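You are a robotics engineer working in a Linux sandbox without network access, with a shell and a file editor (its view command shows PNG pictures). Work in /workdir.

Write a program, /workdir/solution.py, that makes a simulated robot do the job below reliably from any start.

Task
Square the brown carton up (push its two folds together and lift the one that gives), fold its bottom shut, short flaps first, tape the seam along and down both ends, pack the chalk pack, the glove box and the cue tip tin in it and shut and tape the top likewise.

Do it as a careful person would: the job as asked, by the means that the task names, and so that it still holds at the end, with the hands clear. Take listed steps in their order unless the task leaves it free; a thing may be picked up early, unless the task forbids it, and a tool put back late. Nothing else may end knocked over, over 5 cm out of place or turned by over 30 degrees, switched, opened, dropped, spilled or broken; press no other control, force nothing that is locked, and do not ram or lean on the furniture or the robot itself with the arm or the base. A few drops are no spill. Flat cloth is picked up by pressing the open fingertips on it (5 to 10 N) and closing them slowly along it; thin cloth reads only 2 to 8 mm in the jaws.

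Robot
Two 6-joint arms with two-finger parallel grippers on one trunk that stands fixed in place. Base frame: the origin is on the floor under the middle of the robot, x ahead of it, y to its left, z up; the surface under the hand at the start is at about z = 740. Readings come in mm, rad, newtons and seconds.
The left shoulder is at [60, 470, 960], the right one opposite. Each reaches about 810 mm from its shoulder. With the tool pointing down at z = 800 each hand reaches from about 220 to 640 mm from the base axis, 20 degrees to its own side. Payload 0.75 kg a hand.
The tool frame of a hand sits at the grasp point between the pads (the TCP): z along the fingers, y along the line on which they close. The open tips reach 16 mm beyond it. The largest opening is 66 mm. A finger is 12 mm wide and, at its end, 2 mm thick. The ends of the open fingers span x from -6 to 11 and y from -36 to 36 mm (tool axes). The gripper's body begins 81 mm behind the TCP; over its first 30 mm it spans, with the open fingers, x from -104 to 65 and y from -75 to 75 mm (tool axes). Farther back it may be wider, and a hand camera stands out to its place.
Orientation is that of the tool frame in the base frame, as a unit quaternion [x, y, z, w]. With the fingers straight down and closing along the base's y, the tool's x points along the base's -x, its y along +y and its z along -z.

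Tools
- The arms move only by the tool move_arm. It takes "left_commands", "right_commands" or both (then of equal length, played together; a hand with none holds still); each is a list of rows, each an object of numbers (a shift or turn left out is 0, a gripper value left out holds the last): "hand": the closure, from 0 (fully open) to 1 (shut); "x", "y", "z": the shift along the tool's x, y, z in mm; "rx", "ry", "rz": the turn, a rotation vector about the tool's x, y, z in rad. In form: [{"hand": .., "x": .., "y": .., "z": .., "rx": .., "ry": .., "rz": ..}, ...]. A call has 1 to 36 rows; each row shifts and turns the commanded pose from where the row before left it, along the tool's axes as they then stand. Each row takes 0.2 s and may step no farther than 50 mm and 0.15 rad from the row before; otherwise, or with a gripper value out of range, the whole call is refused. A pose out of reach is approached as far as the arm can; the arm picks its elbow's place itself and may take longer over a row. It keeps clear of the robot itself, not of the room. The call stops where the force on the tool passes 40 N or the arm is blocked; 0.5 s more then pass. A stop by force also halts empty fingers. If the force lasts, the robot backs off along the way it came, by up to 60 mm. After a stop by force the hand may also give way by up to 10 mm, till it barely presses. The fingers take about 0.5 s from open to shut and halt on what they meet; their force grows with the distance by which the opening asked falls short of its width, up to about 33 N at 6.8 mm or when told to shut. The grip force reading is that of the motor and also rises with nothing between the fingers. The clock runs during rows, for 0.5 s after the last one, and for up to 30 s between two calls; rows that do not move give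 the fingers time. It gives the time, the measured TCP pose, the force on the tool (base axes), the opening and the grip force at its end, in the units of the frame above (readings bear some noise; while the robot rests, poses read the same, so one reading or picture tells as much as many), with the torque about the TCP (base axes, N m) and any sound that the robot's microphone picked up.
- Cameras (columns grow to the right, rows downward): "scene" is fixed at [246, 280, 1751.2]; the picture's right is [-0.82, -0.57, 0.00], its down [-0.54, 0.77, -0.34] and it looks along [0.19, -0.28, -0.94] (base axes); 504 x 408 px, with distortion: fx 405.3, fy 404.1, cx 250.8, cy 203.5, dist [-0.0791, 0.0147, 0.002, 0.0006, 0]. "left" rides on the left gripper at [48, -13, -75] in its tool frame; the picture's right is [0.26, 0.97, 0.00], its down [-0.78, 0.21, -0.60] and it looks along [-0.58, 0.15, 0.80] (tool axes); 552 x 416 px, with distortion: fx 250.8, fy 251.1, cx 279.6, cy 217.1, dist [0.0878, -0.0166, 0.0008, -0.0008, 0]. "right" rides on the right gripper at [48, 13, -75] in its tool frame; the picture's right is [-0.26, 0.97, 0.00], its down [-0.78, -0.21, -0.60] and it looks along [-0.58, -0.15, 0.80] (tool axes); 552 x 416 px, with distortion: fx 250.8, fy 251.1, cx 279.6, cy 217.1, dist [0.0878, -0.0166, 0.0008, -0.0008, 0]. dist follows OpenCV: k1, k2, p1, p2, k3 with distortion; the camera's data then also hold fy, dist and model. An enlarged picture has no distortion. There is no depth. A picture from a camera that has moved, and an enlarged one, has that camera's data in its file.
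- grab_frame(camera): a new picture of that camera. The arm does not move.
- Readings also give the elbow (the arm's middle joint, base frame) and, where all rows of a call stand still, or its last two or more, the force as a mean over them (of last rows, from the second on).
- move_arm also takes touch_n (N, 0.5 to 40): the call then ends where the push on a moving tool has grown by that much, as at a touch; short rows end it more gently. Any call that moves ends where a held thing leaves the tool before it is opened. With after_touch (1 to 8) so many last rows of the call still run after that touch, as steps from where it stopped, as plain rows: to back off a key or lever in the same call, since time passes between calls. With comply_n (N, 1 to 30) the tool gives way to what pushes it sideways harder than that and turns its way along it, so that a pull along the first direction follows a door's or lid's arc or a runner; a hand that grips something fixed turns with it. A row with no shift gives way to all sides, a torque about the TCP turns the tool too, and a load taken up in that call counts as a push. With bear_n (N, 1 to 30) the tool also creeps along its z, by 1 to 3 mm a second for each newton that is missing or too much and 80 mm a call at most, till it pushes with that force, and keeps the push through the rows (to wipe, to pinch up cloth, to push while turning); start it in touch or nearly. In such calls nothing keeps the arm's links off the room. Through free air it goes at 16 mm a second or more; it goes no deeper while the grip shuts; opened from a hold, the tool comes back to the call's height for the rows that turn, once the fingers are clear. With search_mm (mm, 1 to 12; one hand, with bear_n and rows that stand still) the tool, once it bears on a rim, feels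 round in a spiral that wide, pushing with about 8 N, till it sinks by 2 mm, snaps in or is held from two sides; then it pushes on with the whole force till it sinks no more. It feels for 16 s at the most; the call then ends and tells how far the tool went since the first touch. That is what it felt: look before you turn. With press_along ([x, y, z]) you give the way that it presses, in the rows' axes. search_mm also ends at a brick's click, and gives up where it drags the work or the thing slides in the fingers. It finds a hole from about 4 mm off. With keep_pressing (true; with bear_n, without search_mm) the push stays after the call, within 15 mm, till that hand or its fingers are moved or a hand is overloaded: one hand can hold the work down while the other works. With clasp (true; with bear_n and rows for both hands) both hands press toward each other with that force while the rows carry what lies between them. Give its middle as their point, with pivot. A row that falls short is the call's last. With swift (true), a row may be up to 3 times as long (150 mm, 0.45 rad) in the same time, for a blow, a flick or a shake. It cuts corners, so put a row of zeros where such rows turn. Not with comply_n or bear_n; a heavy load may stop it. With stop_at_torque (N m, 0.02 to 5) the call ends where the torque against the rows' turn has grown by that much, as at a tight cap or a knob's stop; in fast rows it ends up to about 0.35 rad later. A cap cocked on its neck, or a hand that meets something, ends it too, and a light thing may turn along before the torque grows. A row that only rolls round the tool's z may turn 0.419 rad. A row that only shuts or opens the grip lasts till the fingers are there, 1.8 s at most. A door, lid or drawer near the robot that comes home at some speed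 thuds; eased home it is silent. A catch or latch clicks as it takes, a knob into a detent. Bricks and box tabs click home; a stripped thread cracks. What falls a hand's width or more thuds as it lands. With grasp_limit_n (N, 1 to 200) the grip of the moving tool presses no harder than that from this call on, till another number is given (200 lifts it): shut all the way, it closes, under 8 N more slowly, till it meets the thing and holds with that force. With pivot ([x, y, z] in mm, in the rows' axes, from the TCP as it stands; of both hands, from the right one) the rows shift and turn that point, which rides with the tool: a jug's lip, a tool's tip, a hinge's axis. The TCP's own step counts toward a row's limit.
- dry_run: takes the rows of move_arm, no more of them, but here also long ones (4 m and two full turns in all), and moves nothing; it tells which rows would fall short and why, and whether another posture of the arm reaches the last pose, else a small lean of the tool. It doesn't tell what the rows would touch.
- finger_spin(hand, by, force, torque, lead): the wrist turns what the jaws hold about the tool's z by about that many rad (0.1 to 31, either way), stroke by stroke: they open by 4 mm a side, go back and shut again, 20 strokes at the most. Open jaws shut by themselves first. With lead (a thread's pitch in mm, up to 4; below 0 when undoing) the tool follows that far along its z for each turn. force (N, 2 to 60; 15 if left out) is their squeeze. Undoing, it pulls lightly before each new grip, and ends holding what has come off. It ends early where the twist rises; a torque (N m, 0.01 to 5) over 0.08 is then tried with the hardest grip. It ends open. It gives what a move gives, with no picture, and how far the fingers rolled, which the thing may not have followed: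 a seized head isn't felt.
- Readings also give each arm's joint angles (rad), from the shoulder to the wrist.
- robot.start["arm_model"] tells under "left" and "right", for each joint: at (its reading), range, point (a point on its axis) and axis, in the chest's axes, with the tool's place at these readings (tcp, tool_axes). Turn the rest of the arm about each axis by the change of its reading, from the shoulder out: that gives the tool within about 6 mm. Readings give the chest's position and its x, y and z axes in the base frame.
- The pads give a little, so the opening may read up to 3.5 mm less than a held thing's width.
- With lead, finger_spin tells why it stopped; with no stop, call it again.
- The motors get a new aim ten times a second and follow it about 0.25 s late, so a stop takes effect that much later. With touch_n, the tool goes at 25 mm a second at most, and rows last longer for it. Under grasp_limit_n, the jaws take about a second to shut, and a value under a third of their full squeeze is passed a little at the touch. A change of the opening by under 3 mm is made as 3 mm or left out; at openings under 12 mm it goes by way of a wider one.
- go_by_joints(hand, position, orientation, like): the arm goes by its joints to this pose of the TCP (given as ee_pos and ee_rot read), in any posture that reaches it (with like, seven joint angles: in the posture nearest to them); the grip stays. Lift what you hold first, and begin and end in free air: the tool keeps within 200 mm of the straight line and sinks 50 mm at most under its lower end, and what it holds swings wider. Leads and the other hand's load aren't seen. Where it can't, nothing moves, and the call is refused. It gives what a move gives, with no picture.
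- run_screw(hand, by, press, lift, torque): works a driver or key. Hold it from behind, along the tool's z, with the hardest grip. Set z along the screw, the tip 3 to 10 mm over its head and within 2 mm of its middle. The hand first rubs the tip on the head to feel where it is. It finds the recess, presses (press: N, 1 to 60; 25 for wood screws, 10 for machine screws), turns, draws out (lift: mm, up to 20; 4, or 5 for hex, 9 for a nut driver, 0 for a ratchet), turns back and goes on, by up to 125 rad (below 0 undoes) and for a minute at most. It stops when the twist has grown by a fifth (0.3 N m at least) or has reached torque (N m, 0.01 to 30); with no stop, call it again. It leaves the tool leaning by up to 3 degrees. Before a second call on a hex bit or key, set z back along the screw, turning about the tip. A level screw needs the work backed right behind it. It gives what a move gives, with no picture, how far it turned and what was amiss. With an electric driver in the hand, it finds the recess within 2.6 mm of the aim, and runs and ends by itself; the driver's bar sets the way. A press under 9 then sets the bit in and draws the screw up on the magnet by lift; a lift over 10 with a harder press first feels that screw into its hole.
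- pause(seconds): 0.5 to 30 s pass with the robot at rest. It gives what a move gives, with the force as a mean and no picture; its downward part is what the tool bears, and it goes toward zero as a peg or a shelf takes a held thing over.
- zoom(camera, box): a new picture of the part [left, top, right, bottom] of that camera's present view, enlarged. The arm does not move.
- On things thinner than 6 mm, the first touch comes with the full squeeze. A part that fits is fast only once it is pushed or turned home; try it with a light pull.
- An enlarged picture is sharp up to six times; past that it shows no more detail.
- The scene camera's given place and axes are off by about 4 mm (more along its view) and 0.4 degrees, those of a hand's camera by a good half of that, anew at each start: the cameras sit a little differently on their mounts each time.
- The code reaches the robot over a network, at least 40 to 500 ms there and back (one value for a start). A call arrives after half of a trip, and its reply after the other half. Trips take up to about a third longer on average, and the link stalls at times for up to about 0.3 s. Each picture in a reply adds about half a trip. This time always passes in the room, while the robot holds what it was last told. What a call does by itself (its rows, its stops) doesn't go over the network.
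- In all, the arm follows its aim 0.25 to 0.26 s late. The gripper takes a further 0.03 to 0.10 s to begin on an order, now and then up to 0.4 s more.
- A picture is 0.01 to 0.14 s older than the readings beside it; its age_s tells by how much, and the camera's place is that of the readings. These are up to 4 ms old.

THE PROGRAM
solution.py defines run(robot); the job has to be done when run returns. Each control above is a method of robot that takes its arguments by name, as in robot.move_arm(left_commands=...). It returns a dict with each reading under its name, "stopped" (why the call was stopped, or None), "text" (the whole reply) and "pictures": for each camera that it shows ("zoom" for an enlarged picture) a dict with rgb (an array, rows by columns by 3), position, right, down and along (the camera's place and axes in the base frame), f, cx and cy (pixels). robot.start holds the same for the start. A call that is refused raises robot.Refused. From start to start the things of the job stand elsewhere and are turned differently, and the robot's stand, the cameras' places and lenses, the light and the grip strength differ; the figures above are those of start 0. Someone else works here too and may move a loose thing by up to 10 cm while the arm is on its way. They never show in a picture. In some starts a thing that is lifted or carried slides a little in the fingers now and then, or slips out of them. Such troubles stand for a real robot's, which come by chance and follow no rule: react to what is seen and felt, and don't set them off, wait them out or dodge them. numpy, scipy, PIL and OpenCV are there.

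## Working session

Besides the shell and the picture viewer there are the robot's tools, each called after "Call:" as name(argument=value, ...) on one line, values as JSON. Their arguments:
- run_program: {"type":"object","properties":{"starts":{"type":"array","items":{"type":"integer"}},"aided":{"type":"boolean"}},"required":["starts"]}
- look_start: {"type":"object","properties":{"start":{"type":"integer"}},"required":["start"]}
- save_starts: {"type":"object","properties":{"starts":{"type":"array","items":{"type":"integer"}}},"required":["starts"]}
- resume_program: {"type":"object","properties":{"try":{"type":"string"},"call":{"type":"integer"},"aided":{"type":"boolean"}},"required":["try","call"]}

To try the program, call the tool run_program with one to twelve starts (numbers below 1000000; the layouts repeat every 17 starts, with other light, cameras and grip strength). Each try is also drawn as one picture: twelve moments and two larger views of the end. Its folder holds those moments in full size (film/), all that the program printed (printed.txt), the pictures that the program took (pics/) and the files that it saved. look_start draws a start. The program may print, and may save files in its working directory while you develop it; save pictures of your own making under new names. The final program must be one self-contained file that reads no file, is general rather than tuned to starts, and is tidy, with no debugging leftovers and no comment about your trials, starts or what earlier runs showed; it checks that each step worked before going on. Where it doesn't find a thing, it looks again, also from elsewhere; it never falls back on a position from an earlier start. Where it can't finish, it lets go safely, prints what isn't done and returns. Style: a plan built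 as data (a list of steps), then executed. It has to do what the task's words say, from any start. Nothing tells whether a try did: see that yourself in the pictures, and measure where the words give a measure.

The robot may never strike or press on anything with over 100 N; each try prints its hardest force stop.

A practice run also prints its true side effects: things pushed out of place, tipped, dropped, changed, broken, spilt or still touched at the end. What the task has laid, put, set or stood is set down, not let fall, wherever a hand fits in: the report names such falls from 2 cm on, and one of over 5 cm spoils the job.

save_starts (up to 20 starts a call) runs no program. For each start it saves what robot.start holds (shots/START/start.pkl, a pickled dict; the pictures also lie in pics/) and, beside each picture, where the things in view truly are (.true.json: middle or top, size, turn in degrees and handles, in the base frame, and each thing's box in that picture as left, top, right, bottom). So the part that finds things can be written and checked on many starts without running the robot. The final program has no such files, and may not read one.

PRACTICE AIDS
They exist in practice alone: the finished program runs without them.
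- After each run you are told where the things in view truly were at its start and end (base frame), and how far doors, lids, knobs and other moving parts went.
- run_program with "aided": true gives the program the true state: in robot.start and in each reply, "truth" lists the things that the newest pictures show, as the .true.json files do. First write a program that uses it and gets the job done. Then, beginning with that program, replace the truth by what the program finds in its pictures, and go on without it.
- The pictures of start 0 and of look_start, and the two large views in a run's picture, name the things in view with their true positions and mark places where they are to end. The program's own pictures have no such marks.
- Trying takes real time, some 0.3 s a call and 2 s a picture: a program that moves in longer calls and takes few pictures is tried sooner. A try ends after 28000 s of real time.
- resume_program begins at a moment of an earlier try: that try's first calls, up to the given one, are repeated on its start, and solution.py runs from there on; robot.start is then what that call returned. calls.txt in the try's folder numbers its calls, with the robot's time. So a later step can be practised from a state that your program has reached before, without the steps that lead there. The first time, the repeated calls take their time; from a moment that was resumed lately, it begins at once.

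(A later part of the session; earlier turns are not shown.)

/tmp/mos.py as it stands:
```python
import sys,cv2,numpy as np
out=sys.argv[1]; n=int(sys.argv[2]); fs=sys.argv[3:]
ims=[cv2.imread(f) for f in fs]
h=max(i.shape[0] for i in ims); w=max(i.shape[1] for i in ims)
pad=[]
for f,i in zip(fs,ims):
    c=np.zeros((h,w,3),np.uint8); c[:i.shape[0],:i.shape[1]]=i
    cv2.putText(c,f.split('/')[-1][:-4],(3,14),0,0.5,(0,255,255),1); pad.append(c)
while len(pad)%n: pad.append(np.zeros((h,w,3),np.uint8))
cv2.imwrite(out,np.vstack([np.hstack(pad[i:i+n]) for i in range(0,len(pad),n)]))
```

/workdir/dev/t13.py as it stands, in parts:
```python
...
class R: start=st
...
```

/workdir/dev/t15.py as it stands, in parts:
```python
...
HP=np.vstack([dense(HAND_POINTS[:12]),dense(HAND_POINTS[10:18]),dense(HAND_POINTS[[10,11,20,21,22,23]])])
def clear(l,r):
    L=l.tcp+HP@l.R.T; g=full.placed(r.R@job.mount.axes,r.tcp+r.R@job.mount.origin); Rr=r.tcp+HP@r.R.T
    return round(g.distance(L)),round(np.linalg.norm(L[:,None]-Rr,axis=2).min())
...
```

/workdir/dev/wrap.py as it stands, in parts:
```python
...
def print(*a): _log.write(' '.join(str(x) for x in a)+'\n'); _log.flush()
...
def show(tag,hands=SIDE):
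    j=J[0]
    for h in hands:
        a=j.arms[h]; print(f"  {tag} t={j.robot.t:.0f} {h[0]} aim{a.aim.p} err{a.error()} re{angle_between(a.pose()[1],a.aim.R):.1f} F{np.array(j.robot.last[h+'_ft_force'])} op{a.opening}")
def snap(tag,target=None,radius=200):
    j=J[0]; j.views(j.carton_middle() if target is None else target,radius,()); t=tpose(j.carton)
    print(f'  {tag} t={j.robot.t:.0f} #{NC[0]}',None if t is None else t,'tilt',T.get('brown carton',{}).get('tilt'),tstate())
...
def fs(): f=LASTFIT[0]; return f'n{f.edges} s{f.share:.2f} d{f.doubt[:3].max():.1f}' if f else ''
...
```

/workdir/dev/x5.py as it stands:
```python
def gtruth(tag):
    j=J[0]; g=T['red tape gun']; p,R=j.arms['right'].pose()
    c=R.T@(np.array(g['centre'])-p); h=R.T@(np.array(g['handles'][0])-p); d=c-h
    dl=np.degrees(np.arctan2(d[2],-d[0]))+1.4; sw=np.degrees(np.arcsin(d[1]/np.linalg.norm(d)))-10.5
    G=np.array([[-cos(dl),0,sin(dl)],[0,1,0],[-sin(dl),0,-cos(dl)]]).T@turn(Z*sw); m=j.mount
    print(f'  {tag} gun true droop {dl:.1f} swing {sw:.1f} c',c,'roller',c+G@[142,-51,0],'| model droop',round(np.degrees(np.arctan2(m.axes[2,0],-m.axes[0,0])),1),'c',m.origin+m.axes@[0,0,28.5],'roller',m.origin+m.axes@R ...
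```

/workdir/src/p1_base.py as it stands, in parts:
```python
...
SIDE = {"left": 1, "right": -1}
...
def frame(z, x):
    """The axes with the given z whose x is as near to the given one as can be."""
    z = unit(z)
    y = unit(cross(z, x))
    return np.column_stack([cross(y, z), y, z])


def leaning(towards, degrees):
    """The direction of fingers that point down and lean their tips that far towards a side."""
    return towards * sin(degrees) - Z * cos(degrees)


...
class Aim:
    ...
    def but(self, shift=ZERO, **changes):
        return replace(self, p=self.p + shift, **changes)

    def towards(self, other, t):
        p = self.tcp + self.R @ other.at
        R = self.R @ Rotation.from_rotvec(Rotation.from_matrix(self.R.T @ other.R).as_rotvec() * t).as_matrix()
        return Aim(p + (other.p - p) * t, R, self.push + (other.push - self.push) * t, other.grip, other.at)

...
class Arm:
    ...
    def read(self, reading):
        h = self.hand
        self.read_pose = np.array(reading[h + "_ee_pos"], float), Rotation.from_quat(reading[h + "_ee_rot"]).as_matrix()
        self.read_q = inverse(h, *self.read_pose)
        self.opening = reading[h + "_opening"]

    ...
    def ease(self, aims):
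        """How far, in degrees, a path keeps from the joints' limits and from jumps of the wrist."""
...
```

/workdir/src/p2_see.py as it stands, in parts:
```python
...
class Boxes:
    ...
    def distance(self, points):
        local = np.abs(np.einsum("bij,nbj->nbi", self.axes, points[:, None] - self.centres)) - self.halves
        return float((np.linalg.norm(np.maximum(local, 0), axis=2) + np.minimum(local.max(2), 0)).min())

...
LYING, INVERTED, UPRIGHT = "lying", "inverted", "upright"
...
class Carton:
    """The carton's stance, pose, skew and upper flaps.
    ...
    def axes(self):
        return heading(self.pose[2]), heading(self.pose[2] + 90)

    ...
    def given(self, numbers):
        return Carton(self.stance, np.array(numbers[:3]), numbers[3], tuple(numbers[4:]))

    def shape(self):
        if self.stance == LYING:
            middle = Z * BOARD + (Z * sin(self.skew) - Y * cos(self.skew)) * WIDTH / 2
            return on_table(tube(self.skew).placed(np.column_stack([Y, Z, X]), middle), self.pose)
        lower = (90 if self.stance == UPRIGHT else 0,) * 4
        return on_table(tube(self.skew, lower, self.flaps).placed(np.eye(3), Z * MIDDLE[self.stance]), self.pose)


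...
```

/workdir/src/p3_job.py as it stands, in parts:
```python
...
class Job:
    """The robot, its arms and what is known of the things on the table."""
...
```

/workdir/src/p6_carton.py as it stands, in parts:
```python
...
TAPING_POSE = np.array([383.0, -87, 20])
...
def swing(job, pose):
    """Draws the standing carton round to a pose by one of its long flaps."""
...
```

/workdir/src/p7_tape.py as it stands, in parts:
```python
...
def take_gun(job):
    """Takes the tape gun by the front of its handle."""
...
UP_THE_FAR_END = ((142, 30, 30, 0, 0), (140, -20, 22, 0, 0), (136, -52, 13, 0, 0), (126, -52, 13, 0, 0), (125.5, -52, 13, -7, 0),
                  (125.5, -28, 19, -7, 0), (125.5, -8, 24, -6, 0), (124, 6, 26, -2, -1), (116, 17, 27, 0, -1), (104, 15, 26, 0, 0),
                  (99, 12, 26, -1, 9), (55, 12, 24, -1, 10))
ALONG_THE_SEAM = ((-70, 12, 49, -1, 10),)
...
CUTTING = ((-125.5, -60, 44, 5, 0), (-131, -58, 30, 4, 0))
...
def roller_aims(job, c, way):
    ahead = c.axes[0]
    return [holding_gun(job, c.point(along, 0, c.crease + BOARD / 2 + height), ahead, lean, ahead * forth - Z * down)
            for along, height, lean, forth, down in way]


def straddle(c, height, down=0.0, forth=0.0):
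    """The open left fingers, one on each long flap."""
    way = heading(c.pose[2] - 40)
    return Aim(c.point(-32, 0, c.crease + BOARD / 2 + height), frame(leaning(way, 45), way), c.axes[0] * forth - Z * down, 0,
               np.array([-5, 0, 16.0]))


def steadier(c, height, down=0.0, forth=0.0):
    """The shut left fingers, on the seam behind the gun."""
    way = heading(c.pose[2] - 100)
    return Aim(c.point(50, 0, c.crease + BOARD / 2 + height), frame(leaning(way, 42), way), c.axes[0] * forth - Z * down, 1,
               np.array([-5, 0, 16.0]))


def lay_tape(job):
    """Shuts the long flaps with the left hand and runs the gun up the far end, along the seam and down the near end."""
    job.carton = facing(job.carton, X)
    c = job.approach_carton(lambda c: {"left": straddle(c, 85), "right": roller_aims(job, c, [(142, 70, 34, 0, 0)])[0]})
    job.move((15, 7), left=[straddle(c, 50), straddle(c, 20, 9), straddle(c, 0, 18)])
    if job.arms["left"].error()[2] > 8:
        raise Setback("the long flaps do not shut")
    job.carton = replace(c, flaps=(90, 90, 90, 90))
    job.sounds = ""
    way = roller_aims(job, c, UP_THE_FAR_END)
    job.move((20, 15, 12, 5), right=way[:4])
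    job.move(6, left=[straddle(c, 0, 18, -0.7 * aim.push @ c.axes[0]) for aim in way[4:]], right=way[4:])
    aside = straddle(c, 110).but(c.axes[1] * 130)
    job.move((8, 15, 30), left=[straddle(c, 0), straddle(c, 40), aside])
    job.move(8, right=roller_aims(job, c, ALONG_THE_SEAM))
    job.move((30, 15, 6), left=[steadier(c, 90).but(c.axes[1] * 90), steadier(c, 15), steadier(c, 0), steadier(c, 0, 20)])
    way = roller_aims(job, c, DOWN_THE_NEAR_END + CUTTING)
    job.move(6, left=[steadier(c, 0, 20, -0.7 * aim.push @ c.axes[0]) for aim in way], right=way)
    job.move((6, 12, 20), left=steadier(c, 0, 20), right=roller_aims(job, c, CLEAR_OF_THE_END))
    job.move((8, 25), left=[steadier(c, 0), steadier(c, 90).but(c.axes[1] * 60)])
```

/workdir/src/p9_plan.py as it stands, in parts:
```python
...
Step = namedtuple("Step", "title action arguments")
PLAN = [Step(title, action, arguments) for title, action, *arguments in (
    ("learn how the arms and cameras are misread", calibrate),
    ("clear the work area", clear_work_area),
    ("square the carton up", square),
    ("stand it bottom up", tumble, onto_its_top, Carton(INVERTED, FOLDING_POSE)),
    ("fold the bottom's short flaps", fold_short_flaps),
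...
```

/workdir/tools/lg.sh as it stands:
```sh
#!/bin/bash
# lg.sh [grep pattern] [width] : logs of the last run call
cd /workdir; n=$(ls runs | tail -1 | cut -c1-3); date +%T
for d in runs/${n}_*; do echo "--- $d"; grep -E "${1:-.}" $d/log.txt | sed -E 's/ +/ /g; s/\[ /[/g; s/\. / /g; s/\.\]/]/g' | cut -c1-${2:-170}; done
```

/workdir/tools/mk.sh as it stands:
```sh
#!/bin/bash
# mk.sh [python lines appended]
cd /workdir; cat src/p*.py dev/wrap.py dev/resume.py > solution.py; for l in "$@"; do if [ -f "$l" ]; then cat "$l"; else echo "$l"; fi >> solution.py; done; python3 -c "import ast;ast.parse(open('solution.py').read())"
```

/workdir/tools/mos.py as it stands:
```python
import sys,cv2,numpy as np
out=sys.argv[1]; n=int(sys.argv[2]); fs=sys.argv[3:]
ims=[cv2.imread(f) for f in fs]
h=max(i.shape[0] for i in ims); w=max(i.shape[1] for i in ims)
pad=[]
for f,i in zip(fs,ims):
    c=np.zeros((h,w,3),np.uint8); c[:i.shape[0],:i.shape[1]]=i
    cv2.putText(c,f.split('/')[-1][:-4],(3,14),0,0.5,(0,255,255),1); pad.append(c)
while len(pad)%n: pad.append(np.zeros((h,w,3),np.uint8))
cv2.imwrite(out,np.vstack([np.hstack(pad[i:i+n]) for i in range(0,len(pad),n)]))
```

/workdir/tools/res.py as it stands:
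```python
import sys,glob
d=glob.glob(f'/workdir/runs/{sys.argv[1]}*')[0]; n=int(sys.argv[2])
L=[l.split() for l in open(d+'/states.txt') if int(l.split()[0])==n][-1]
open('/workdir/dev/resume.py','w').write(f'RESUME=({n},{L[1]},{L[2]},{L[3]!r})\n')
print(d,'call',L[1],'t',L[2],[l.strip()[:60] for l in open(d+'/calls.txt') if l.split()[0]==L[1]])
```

```bash
cd /workdir; python3 - <<'EOF'
s=open('src/p7_tape.py').read()
s=s.replace('''frame(leaning(way, 42), way), c.axes[0] * forth - Z * down, 1,
               np.array([-5, 0, 16.0]))''','''frame(leaning(way, 40), -way), c.axes[0] * forth - Z * down, 1,
               np.array([5, 0, 16.0]))''')
s=s.replace("[straddle(c, 0), straddle(c, 40), aside]","[straddle(c, 0), straddle(c, 18), straddle(c, 35).but(c.axes[1] * 50), aside]").replace("job.move((8, 15, 30), left=[straddle(c, 0), straddle(c, 18)","job.move((8, 10, 20, 30), left=[straddle(c, 0), straddle(c, 18)")
s=s.replace("aside = straddle(c, 110).but(c.axes[1] * 130)","aside = steadier(c, 90).but(c.axes[1] * 110 - c.axes[0] * 30)").replace("job.move((30, 15, 6), left=[steadier(c, 90).but(c.axes[1] * 90), steadier(c, 15)","job.move((30, 20, 6), left=[steadier(c, 70).but(c.axes[1] * 70), steadier(c, 15)")
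s=s.replace("straddle(c, 35).but(c.axes[1] * 50), aside]","straddle(c, 50).but(c.axes[1] * 90), aside]")
open('src/p7_tape.py','w').write(s)
EOF
cat > dev/t16.py <<'EOF'
exec(open('dev/t15.py').read().split('for s in (55')[0])
print(clear(steadier(c,0),roller_aims(job,c,ALONG_THE_SEAM)[-1]),clear(steadier(c,0),roller_aims(job,c,CUTTING)[-1]))
a,b=straddle(c, 50).but(c.axes[1] * 90),steadier(c, 90).but(c.axes[1] * 110 - c.axes[0] * 30)
print([clear(a.towards(b,t),roller_aims(job,c,UP_THE_FAR_END)[-1])[0] for t in np.linspace(0,1,6)],[round(c.given([*tp,90,90,90,90,90]).shape().distance(a.towards(b,t).tcp+HP@a.towards(b,t).R.T)) for t in np.linspace(0,1,6)])
for stance in (INVERTED,UPRIGHT):
  for c in [Carton(stance,tp+d) for d in D]:
    print(round(A['left'].ease([straddle(c,85),straddle(c,0),straddle(c, 50).but(c.axes[1] * 90),steadier(c, 90).but(c.axes[1] * 110 - c.axes[0] * 30),steadier(c,70).but(c.axes[1]*70),steadier(c,0)])),end=' | ')
EOF
python3 dev/t16.py
cat > dev/x6.py <<'EOF'
_mg=measure_gun
def measure_gun(job): _mg(job); print('  fit',LASTFIT[0].x,fs(),LASTFIT[0].doubt); gtruth('measured')
def exp(job):
    swing(job,TAPING_POSE) if 0 else None
    take_gun(job); measure_gun(job)
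_mv=Job.move
def move(s,*a,**k):
    _mv(s,*a,**k)
    import inspect
    f=inspect.stack()[1].function
    if f in VERB:
        show(f,[h for h in SIDE if h in k]); snap(f,radius=190)
        if 'right' in k and 'right' in s.held and T['red tape gun']['n']>=NC[0]-1: gtruth('  ')
Job.move=move
VERB={'lay_tape'}
PLAN+=[Step('gun',exp,()),Step('tape',lay_tape,()),Step('back',return_gun,())]
EOF
python3 tools/res.py 036_start14 4; tools/mk.sh dev/x5.py dev/x6.py
```

```text
(51, 160) (73, 148)
[62, 48, 37, 40, 50, 67] [49, 60, 69, 78, 87, 92]
20 | 26 | 26 | 29 | 16 | 20 | 21 | 22 | 24 | 19 | /workdir/runs/036_start14 call 160 t 235.0 ['160 235.3 s grab_frame']
```

Call:
resume_program(try="036_start14", call=160, aided=true)

```text
start 14: the program ran to its end; ended at 385 s after 74 calls; force stops 0; side effects: tape gun is still touched; picture: runs/039_start14/film.png
truly, at the start (base frame, mm): brown carton middle [351.0, -79.0, 742.0], turned -67.0 degrees; chalk pack middle [354.0, 232.0, 753.0], turned -168.0 degrees; brown carton inside top [310.0, -96.0, 818.0], turned -67.0 degrees; glove box middle [481.0, 130.0, 756.0], turned 114.0 degrees; cue tip tin middle [527.0, -5.0, 752.0], turned 6.0 degrees; brown carton front bottom flap middle [269.0, -113.0, 742.0], turned to 0.0 degrees (shut 90.0, open 0.0); brown carton left bottom flap middle [260.0, -79.0, 748.0], turned to 0.0 degrees (shut 90.0, open 0.0); brown carton left wall middle [338.0, -47.0, 748.0], turned to 2.0 degrees (shut 90.0, open 0.0); brown carton back wall middle [409.0, -218.0, 751.0], turned to 178.0 degrees (shut 90.0, open 0.0); brown carton back bottom flap middle [327.0, -252.0, 751.0], turned to 0.0 degrees (shut 90.0, open 0.0); brown carton left top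 flap middle [416.0, -14.0, 748.0], turned to 0.0 degrees (shut 90.0, open 0.0); brown carton front top flap middle [434.0, -45.0, 742.0], turned to 0.0 degrees (shut 90.0, open 0.0); brown carton right bottom flap middle [344.0, -283.0, 744.0], turned to -0.0 degrees (shut 90.0, open 0.0); brown carton right wall middle [423.0, -250.0, 744.0], turned to 2.0 degrees (shut 90.0, open 0.0); brown carton back top flap middle [491.0, -184.0, 751.0], turned to 0.0 degrees (shut 90.0, open 0.0); brown carton right top flap middle [501.0, -218.0, 744.0], turned to -0.0 degrees (shut 90.0, open 0.0)
truly, at the end (base frame, mm): brown carton middle [407.0, -160.0, 866.0], turned 21.0 degrees; chalk pack middle [354.0, 232.0, 753.0], turned -168.0 degrees; brown carton inside top [379.0, -88.0, 911.0], turned 21.0 degrees; glove box middle [494.0, 218.0, 756.0], turned 120.0 degrees; red tape gun middle [546.0, -501.0, 896.0], turned -15.0 degrees; brown carton back bottom flap middle [371.0, -50.0, 917.0], turned to 90.3 degrees (shut 90.0, open 0.0); brown carton right bottom flap middle [450.0, -59.0, 913.0], turned to 90.2 degrees (shut 90.0, open 0.0); brown carton front bottom flap middle [393.0, -124.0, 917.0], turned to 90.3 degrees (shut 90.0, open 0.0); brown carton back wall middle [357.0, -15.0, 866.0], turned to 92.6 degrees (shut 90.0, open 0.0); brown carton right wall middle [486.0, -46.0, 866.0], turned to 87.4 degrees (shut 90.0, open 0.0); brown carton left bottom flap middle [314.0, -116.0, 913.0], turned to 90.1 degrees (shut 90.0, open 0.0); brown carton left wall middle [278.0, -128.0, 866.0], turned to 87.4 degrees (shut 90.0, open 0.0); brown carton front top flap middle [407.0, -159.0, 778.0], turned to 0.9 degrees (shut 90.0, open 0.0); brown carton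 left top flap middle [278.0, -128.0, 782.0], turned to -0.0 degrees (shut 90.0, open 0.0); leaflet middle [736.0, -53.0, 873.0], turned -91.0 degrees
truly, parts that move: brown carton front bottom flap turns from 90 (shut) to 0 (open) degrees: 0 at the start, -2.5 to 90.3 on the way, 90.3 at the end; brown carton left bottom flap turns from 90 (shut) to 0 (open) degrees: 0 at the start, 0 to 149.7 on the way, 90.1 at the end; brown carton left wall turns from 90 (shut) to 0 (open) degrees: 2 at the start, 2 to 87.8 on the way, 87.4 at the end; brown carton back wall turns from 90 (shut) to 0 (open) degrees: 178 at the start, 92.2 to 178 on the way, 92.6 at the end; brown carton back bottom flap turns from 90 (shut) to 0 (open) degrees: 0 at the start, -1 to 90.3 on the way, 90.3 at the end; brown carton left top flap turns from 90 (shut) to 0 (open) degrees: 0 at the start, 0 to 0 on the way, -0 at the end; brown carton front top flap turns from 90 (shut) to 0 (open) degrees: 0 at the start, -1.2 to 4.1 on the way, 0.9 at the end; brown carton right bottom flap turns from 90 (shut) to 0 (open) degrees: -0 at the start, -0 to 149.4 on the way, 90.2 at the end
```

```bash
cd /workdir; tools/lg.sh . 220 | sed -n '/== 5/,$p'
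```

```text
== 5 turn the seam to the tape gun's hand t=258 #172
 carton #175 [403.8 -26.2 90.6 92 1.3 93 -3.4 93 ] n340 s0.94 d1.3 err [-2 -2.5 -0.4] bB=-1 fB=-1 lB=95 rB=96 bW=93 lW=87 rW=87
 carton #179 [404.2 -25.6 90.5 94 1.4 93.2 -2.9 93 ] n228 s0.91 d0.9 err [-1.6 -1.9 -0.5] bB=-1 fB=-1 lB=95 rB=96 ft=2 bW=93 lW=87 rW=87
 carton #188 [379.5 -93 200.1 92.7 -1.7 87.3 0.4 90 ] n352 s0.97 d1.2 err [0.7 -0.1 0.1] fB=-1 lB=89 rB=91 bW=93 lW=87 rW=87
== 6 fold the bottom's long flaps t=279 #188
 carton #192 [378.8 -91 20 92.3 -2.2 75 -0.3 6 ] n137 s0.99 d0.5 err [0 1.9 -0 ] fB=-1 lB=89 rB=91 bW=93 lW=87 rW=87
 carton #199 [380 -94.7 19.8 92.6 52.1 84.1 53.3 96 ] n291 s0.97 d1.2 err [0.3 1.2 -0.2] bB=53 fB=53 lB=89 rB=89 bW=93 lW=87 rW=87
== 7 gun t=309 #199
 tape gun #202 [545.5 -498.6 -10 ] n184 s0.80 d1.4 err [-0.5 1.4 -0 ] 
 tape gun #205 [551.5 -499.7 -9.3] n103 s0.73 d1.2 err [5.5 0.3 0.7] 
 fit [8.9 9.1 -0.3 1.5] n147 s0.86 d3.1 [0.1 3.1 1.3 1.6]
 measured gun true droop 38.3 swing 0.3 c [-35.5 21.7 19 ] roller [-147.2 -28.6 107.1] | model droop 36.7 c [-41.1 14.7 21.7] roller [-155.9 -34.8 106 ] op 22.0
== 8 tape t=328 #211
 carton #214 [378.8 -93.6 19.9 92.3 50.4 83.9 51.4 98.9] n162 s0.98 d0.8 err [-1 2.2 -0.1] bB=53 fB=53 lB=89 rB=89 bW=93 lW=87 rW=87
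 lay_tape t=338 l aim[349.9 -105.6 918.8] err[0.6 0.5 -3.1] re0.6 F[0.8 -0.7 12.9] op65.9
 lay_tape t=338 #216 [377.7 -89.9 20 ] tilt 90 bB=90 fB=90 lB=90 rB=90 bt=5 ft=-1 bW=93 lW=87 rW=87
 lay_tape t=341 r aim[498.6 -51.9 866.8] err[3.4 -4.3 -12.2] re1.3 F[12.8 7.6 -2.1] op22.0
 lay_tape t=341 #218 [377.7 -89.9 20 ] tilt 90 bB=90 fB=90 lB=90 rB=90 bt=5 ft=-1 bW=93 lW=87 rW=87
 gun true droop 38.6 swing 0.6 c [-36.1 21.6 15.2] roller [-147.5 -28.1 104.1] | model droop 36.7 c [-41.1 14.7 21.7] roller [-155.9 -34.8 106 ] op 22.0
 lay_tape t=348 l aim[349.9 -105.6 918.8] err[0.8 0.4 -3.1] re0.7 F[-1.1 1.2 13.3] op65.9
 lay_tape t=348 r aim[431.8 -76 930.8] err[-2.3 -4.2 -7.8] re1.9 F[7.2 4.1 3 ] op22.0
 lay_tape t=348 #220 [377.7 -90.9 20 ] tilt 90 bB=90 fB=90 lB=90 rB=90 bt=5 ft=-1 bW=93 lW=87 rW=87
 gun true droop 40.5 swing 2.1 c [-38.1 21 16.7] roller [-147.4 -24.8 110.1] | model droop 36.7 c [-41.1 14.7 21.7] roller [-155.9 -34.8 106 ] op 22.0
 lay_tape t=355 l aim[361.5 15.6 1008.8] err[0.6 -0.5 -3 ] re0.2 F[6.1 -7 0.9] op0.0
 lay_tape t=355 #222 [378.7 -91.9 20 ] tilt 90 bB=90 fB=90 lB=90 rB=90 bt=4 bW=93 lW=87 rW=87
 lay_tape t=361 r aim[314.2 -118.4 930.8] err[-7.9 -1.9 -8.6] re3.0 F[3.4 2.7 2.6] op22.0
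 lay_tape t=361 #224 [378.7 -91.9 20 ] tilt 90 bB=90 fB=90 lB=90 rB=90 bt=3 bW=93 lW=87 rW=87
 gun true droop 39.8 swing 1.9 c [-40.4 20.9 17.8] roller [-150.7 -25.4 109.8] | model droop 36.7 c [-41.1 14.7 21.7] roller [-155.9 -34.8 106 ] op 22.0
 lay_tape t=365 l aim[427.1 -77.7 918.8] err[2 -0.4 0.6] re0.3 F[2.8 -2.4 15.9] op0.0
 lay_tape t=365 #226 [378.7 -91.9 20 ] tilt 90 bB=90 fB=90 lB=90 rB=90 bt=3 bW=93 lW=87 rW=87
 lay_tape t=374 l aim[427.1 -77.7 918.8] err[-20.5 -11.6 0.3] re2.4 F[-1 0.6 15.3] op0.0
 lay_tape t=374 r aim[256.8 -139.1 860.8] err[29 9.3 28.5] re7.3 F[-2 0.1 5.2] op27.0
 lay_tape t=374 #229 [379.7 -94.9 20 ] tilt 90 bB=90 fB=90 lB=90 rB=90 ft=3 bW=93 lW=87 rW=87
 gun true droop 34.3 swing 18.1 c [-32.1 32.9 10.8] roller [-156.7 28.6 95.9] | model droop 36.7 c [-41.1 14.7 21.7] roller [-155.9 -34.8 106 ] op 27.0
 lay_tape t=377 l aim[427.1 -77.7 918.8] err[-11.8 -5.7 0.6] re1.5 F[-2.1 0.3 16 ] op0.0
 lay_tape t=377 r aim[234.2 -147.3 978.8] err[-1.1 -1.1 -2.9] re0.8 F[-1.7 -0.6 -7.3] op22.3
 lay_tape t=377 #231 [378.7 -92.9 20 ] tilt 90 bB=90 fB=90 lB=90 rB=90 bt=2 bW=93 lW=87 rW=87
 gun true droop 35.6 swing -5.0 c [-47 16 14.1] roller [-158.4 -47.3 93.8] | model droop 36.7 c [-41.1 14.7 21.7] roller [-155.9 -34.8 106 ] op 22.3
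 lay_tape t=380 l aim[406.7 -21.3 1008.8] err[-0.2 -1 -4.7] re0.7 F[7.3 -6.7 0.2] op0.0
 lay_tape t=380 #233 [379.5 -88.3 21 ] tilt 90 bB=90 fB=90 lB=90 rB=90 bt=2 bW=93 lW=87 rW=87
== 9 back t=380 #233
 ~~~~~~~~~~~^^^^^^^^^^^^^^^^^^^^^
 File "solution.py", line 1532, in return_gun
 job.move((20, 6), right=[aim.but(Z * 50), aim.but(Z * 4)])
 ~~~~~~~~^^^^^^^^^^^^^^^^^^^^^^^^^^^^^^^^^^^^^^^^^^^^^^^^^^
 File "solution.py", line 1729, in move
 _mv(s,*a,**k)
 ~~~^^^^^^^^^^
 File "solution.py", line 770, in move
 self.play({hand: path + path[-1:] * hold for hand, path in paths.items()})
 ~~~~~~~~~^^^^^^^^^^^^^^^^^^^^^^^^^^^^^^^^^^^^^^^^^^^^^^^^^^^^^^^^^^^^^^^^^
 File "solution.py", line 757, in play
 raise Setback(f"a move was stopped: {stopped}")
<run_path>.Setback: a move was stopped: the right arm cannot reach [498 -504 831]
```

```bash
cd /workdir/runs/039_start14/pics; python3 /workdir/tools/mos.py /tmp/m1.png 4 $(ls *.png | sort -n | tail -14 | grep -v right | tail -12);  python3 -c "
import cv2; im=cv2.imread('/tmp/m1.png'); cv2.imwrite('/tmp/m1.png',cv2.resize(im,(1600,int(1600*im.shape[0]/im.shape[1]))))"; tail -12 ../calls.txt | cut -c1-200
```

```text
223 361.3 s move_arm
224 361.4 s zoom
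225 365.4 s move_arm
226 365.5 s zoom
227 373.4 s move_arm
228 374.4 s move_arm
229 374.4 s zoom
230 377.3 s move_arm
231 377.4 s zoom
232 380.4 s move_arm
233 380.5 s zoom
234 384.7 s move_arm
```

View /tmp/m1.png

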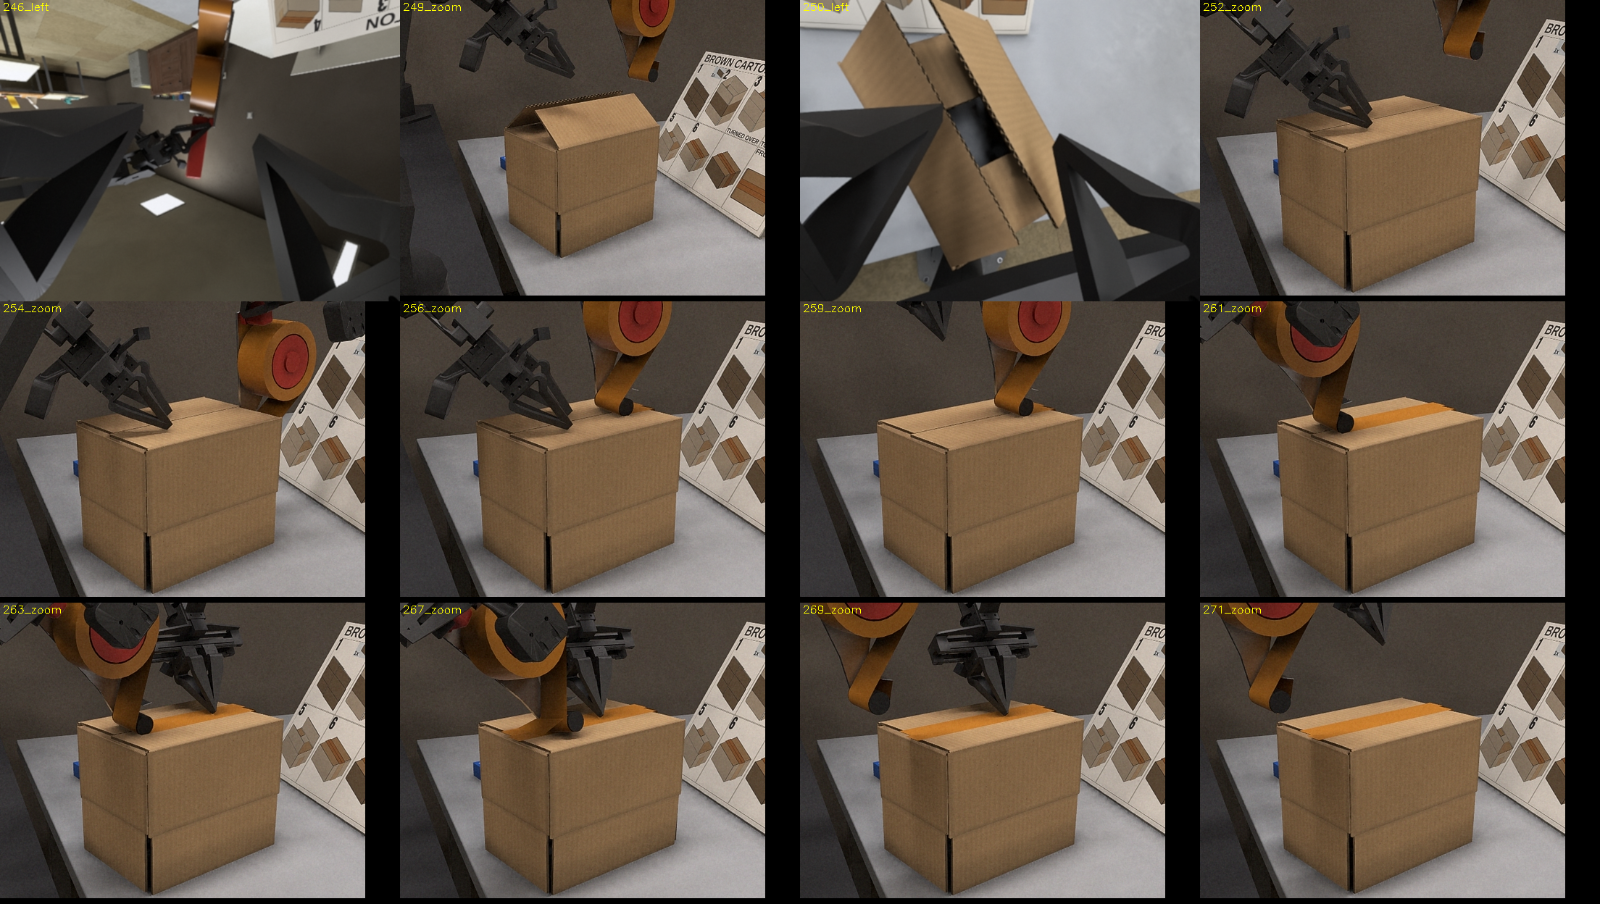

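```bash
cd /workdir && wc -l src/*.py dev/*.py && cat src/p1_base.py
```

```text
   226 src/p1_base.py
   455 src/p2_see.py
   230 src/p3_job.py
    66 src/p4_steps.py
   173 src/p5_items.py
   283 src/p6_carton.py
   162 src/p7_tape.py
    37 src/p9_plan.py
    30 dev/cal1.py
    41 dev/cal2.py
    53 dev/cal3.py
    18 dev/e1.py
    25 dev/e10.py
     3 dev/e11.py
    16 dev/e12.py
    12 dev/e13.py
    16 dev/e14.py
    11 dev/e15.py
    11 dev/e16.py
    16 dev/e17.py
    18 dev/e18.py
    14 dev/e19.py
    17 dev/e2.py
    25 dev/e20.py
    15 dev/e3.py
    26 dev/e4.py
     5 dev/e5.py
    18 dev/e6.py
    15 dev/e7.py
    15 dev/e8.py
    18 dev/e9.py
    11 dev/gun1.py
    20 dev/ident.py
    16 dev/ident2.py
    29 dev/kin.py
   135 dev/lib0.py
   134 dev/lib1.py
    30 dev/off.py
     1 dev/resume.py
    75 dev/see1.py
    88 dev/steps1.py
    28 dev/t1.py
     5 dev/t10.py
     7 dev/t11.py
    10 dev/t12.py
    15 dev/t13.py
    17 dev/t14.py
    22 dev/t15.py
     7 dev/t16.py
    14 dev/t2.py
    12 dev/t3.py
    10 dev/t4.py
    19 dev/t5.py
    15 dev/t6.py
    26 dev/t7.py
    30 dev/t8.py
     5 dev/t9.py
    22 dev/vis.py
    82 dev/wrap.py
     3 dev/x1.py
     9 dev/x2.py
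     8 dev/x3.py
    20 dev/x4.py
     6 dev/x5.py
    16 dev/x6.py
  3017 total
"""Square up a flat carton, fold and tape its bottom, pack three things, fold and tape its top.

Lengths are in mm, forces in N, joint angles in rad and all other angles in degrees.
"""
from collections import namedtuple
from dataclasses import dataclass, field, replace
from functools import lru_cache

import cv2
import numpy as np
from scipy.spatial.transform import Rotation

X, Y, Z = np.eye(3)
ZERO = np.zeros(3)
SIDE = {"left": 1, "right": -1}
TABLE = 740.0


class Setback(Exception):
    """A step did not go as it should."""


# ---------------------------------------------------------------- geometry

def cos(degrees):
    return np.cos(np.radians(degrees))


def sin(degrees):
    return np.sin(np.radians(degrees))


def norm(v):
    return float(np.linalg.norm(v))


def unit(v):
    return np.asarray(v, float) / norm(v)


def cross(a, b):
    return np.array([a[1] * b[2] - a[2] * b[1], a[2] * b[0] - a[0] * b[2], a[0] * b[1] - a[1] * b[0]])


def heading(degrees):
    return np.array([cos(degrees), sin(degrees), 0.0])


def wrap(degrees, period=360):
    return (degrees + period / 2) % period - period / 2


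def turn(vector):
    """The rotation by a rotation vector given in degrees."""
    return cv2.Rodrigues(np.radians(np.asarray(vector, float)))[0]


def angle_between(A, B):
    return np.degrees(np.arccos(np.clip((np.trace(A.T @ B) - 1) / 2, -1, 1)))


def frame(z, x):
    """The axes with the given z whose x is as near to the given one as can be."""
    z = unit(z)
    y = unit(cross(z, x))
    return np.column_stack([cross(y, z), y, z])


def leaning(towards, degrees):
    """The direction of fingers that point down and lean their tips that far towards a side."""
    return towards * sin(degrees) - Z * cos(degrees)


# ---------------------------------------------------------------- kinematics

UPPER_ARM, FOREARM, HAND = np.array([59.55, 0.0, 300.0]), 300.0, 199.7
JOINT_LOW = np.radians([-175, -104, 22, -175, 6, -175])
JOINT_HIGH = np.radians([175, 70, 178, 175, 126, 175])
JOINT_STIFFNESS = np.array([80.0, 450, 350, 60, 90, 15])
JOINT_FRICTION = np.array([0.004, 0.0095, 0.009, 0.004, 0.004, 0.007])
JOINT_SAG = np.array([0, 0.002, 0.002, 0, 0, 0])


def shoulder(hand):
    return np.array([60.0, 470.0 * SIDE[hand], 960.0])


def about_y(a):
    c, s = np.cos(a), np.sin(a)
    return np.array([[c, 0, s], [0, 1, 0], [-s, 0, c]])


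def about_z(a):
    c, s = np.cos(a), np.sin(a)
    return np.array([[c, -s, 0], [s, c, 0], [0, 0, 1]])


def chain(hand, q):
    """The tool's place and axes, and a point on each joint's axis with that axis."""
    waist = about_z(q[0])
    forearm = waist @ about_y(q[1] + q[2])
    rolled = forearm @ about_z(q[3])
    R = rolled @ about_y(q[4]) @ about_z(q[5])
    base = shoulder(hand)
    elbow = base + waist @ about_y(q[1]) @ UPPER_ARM
    wrist = elbow + FOREARM * forearm[:, 2]
    axes = [Z, waist[:, 1], waist[:, 1], forearm[:, 2], rolled[:, 1], R[:, 2]]
    return wrist + HAND * R[:, 2], R, [base, base, elbow, wrist, wrist, wrist], axes


def forward(hand, q):
    return chain(hand, q)[:2]


def inverse(hand, p, R):
    """The joint angles for a tool pose; out of reach, the elbow leaves its range."""
    d = p - HAND * R[:, 2] - shoulder(hand)
    upper, crook = norm(UPPER_ARM), np.arctan2(UPPER_ARM[0], UPPER_ARM[2])
    bend = np.arccos(np.clip((d @ d - upper ** 2 - FOREARM ** 2) / (2 * upper * FOREARM), -1, 1))
    inner = np.arctan2(FOREARM * np.sin(bend), upper + FOREARM * np.cos(bend))
    arm = [np.arctan2(d[1], d[0]), np.arctan2(norm(d[:2]), d[2]) - inner - crook, bend + crook]
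    M = (about_z(arm[0]) @ about_y(arm[1] + arm[2])).T @ R
    return np.array(arm + [np.arctan2(M[1, 2], M[0, 2]), np.arccos(np.clip(M[2, 2], -1, 1)), np.arctan2(M[2, 1], -M[2, 0])])


@dataclass
class Aim:
    """Where the tool's point `at` is to be, the tool's axes, its push there and its closure."""
    p: np.ndarray
    R: np.ndarray
    push: np.ndarray = field(default_factory=ZERO.copy)
    grip: float = None
    at: np.ndarray = field(default_factory=ZERO.copy)

    @property
    def tcp(self):
        return self.p - self.R @ self.at

    def but(self, shift=ZERO, **changes):
        return replace(self, p=self.p + shift, **changes)

    def towards(self, other, t):
        p = self.tcp + self.R @ other.at
        R = self.R @ Rotation.from_rotvec(Rotation.from_matrix(self.R.T @ other.R).as_rotvec() * t).as_matrix()
        return Aim(p + (other.p - p) * t, R, self.push + (other.push - self.push) * t, other.grip, other.at)

    def rows_to(self, other, step):
        span = max(norm(other.tcp - self.tcp) / step, angle_between(self.R, other.R) / 7,
                   norm(other.push - self.push) / 3, 1)
        return int(np.ceil(span - 1e-6))


class Arm:
    """One arm: turns true tool poses and pushes into rows for its soft, slightly misread joints."""

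    def __init__(self, hand, reading):
        self.hand = hand
        self.offset = np.zeros(6)
        self.lag = np.zeros(6)
        self.weight, self.weight_at = 0.0, ZERO
        self.carried = np.zeros((0, 3))
        self.read(reading)
        self.restart()

    def read(self, reading):
        h = self.hand
        self.read_pose = np.array(reading[h + "_ee_pos"], float), Rotation.from_quat(reading[h + "_ee_rot"]).as_matrix()
        self.read_q = inverse(h, *self.read_pose)
        self.opening = reading[h + "_opening"]

    def restart(self):
        """Go on from where the arm stands, as the robot does after a stop."""
        self.command = self.read_pose
        self.q = self.read_q + self.offset
        self.aim = Aim(*self.pose())

    def trim(self, offset):
        self.q = self.q + offset - self.offset
        self.aim = Aim(*forward(self.hand, self.q))
        self.offset = offset

    def pose(self):
        return forward(self.hand, self.read_q + self.offset)

    def error(self):
        p, R = self.pose()
        return p + R @ self.aim.at - self.aim.p

    def margin(self, q):
        return np.degrees(min((q - self.offset - JOINT_LOW).min(), (JOINT_HIGH - q + self.offset).min()))

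    def joints_for(self, aim):
        return inverse(self.hand, aim.tcp, aim.R)

    def ease(self, aims):
        """How far, in degrees, a path keeps from the joints' limits and from jumps of the wrist."""
        q = self.joints_for(aims[0])
        worst = self.margin(q)
        for a, b in zip(aims, aims[1:]):
            n = a.rows_to(b, 40)
            for k in range(1, n + 1):
                if worst < 0:
                    return worst
                last, q = q, self.joints_for(a.towards(b, k / n))
                worst = min(worst, self.margin(q), 45 - np.degrees(np.abs(q - last).max()))
        return worst

    def row(self, aim):
        q = self.joints_for(aim)
        if self.margin(q) < -3 or np.abs(q - self.q).max() > 0.8:
            raise Setback(f"the {self.hand} arm cannot reach {np.round(aim.tcp)}")
        self.lag = np.clip(self.lag + (q - self.q) / 0.003, -1, 1)
        self.q, self.aim = q, aim
        p, R, points, axes = chain(self.hand, q)
        torque = np.array([axis @ (cross(aim.p - point, aim.push) + cross(p + R @ self.weight_at - point, Z * self.weight))
                           for point, axis in zip(points, axes)]) / 1000
        p, R = forward(self.hand, q - self.offset - JOINT_SAG + JOINT_FRICTION * self.lag + torque / JOINT_STIFFNESS)
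        p0, R0 = self.command
        shift, spin = R0.T @ (p - p0), Rotation.from_matrix(R0.T @ R).as_rotvec()
        shift *= 49.5 / max(49.5, norm(shift))
        spin *= 0.149 / max(0.149, norm(spin))
        self.command = p0 + R0 @ shift, R0 @ Rotation.from_rotvec(spin).as_matrix()
        row = dict(zip(("x", "y", "z", "rx", "ry", "rz"), map(float, [*shift, *spin])))
        if aim.grip is not None:
            row["hand"] = float(aim.grip)
        return row
```

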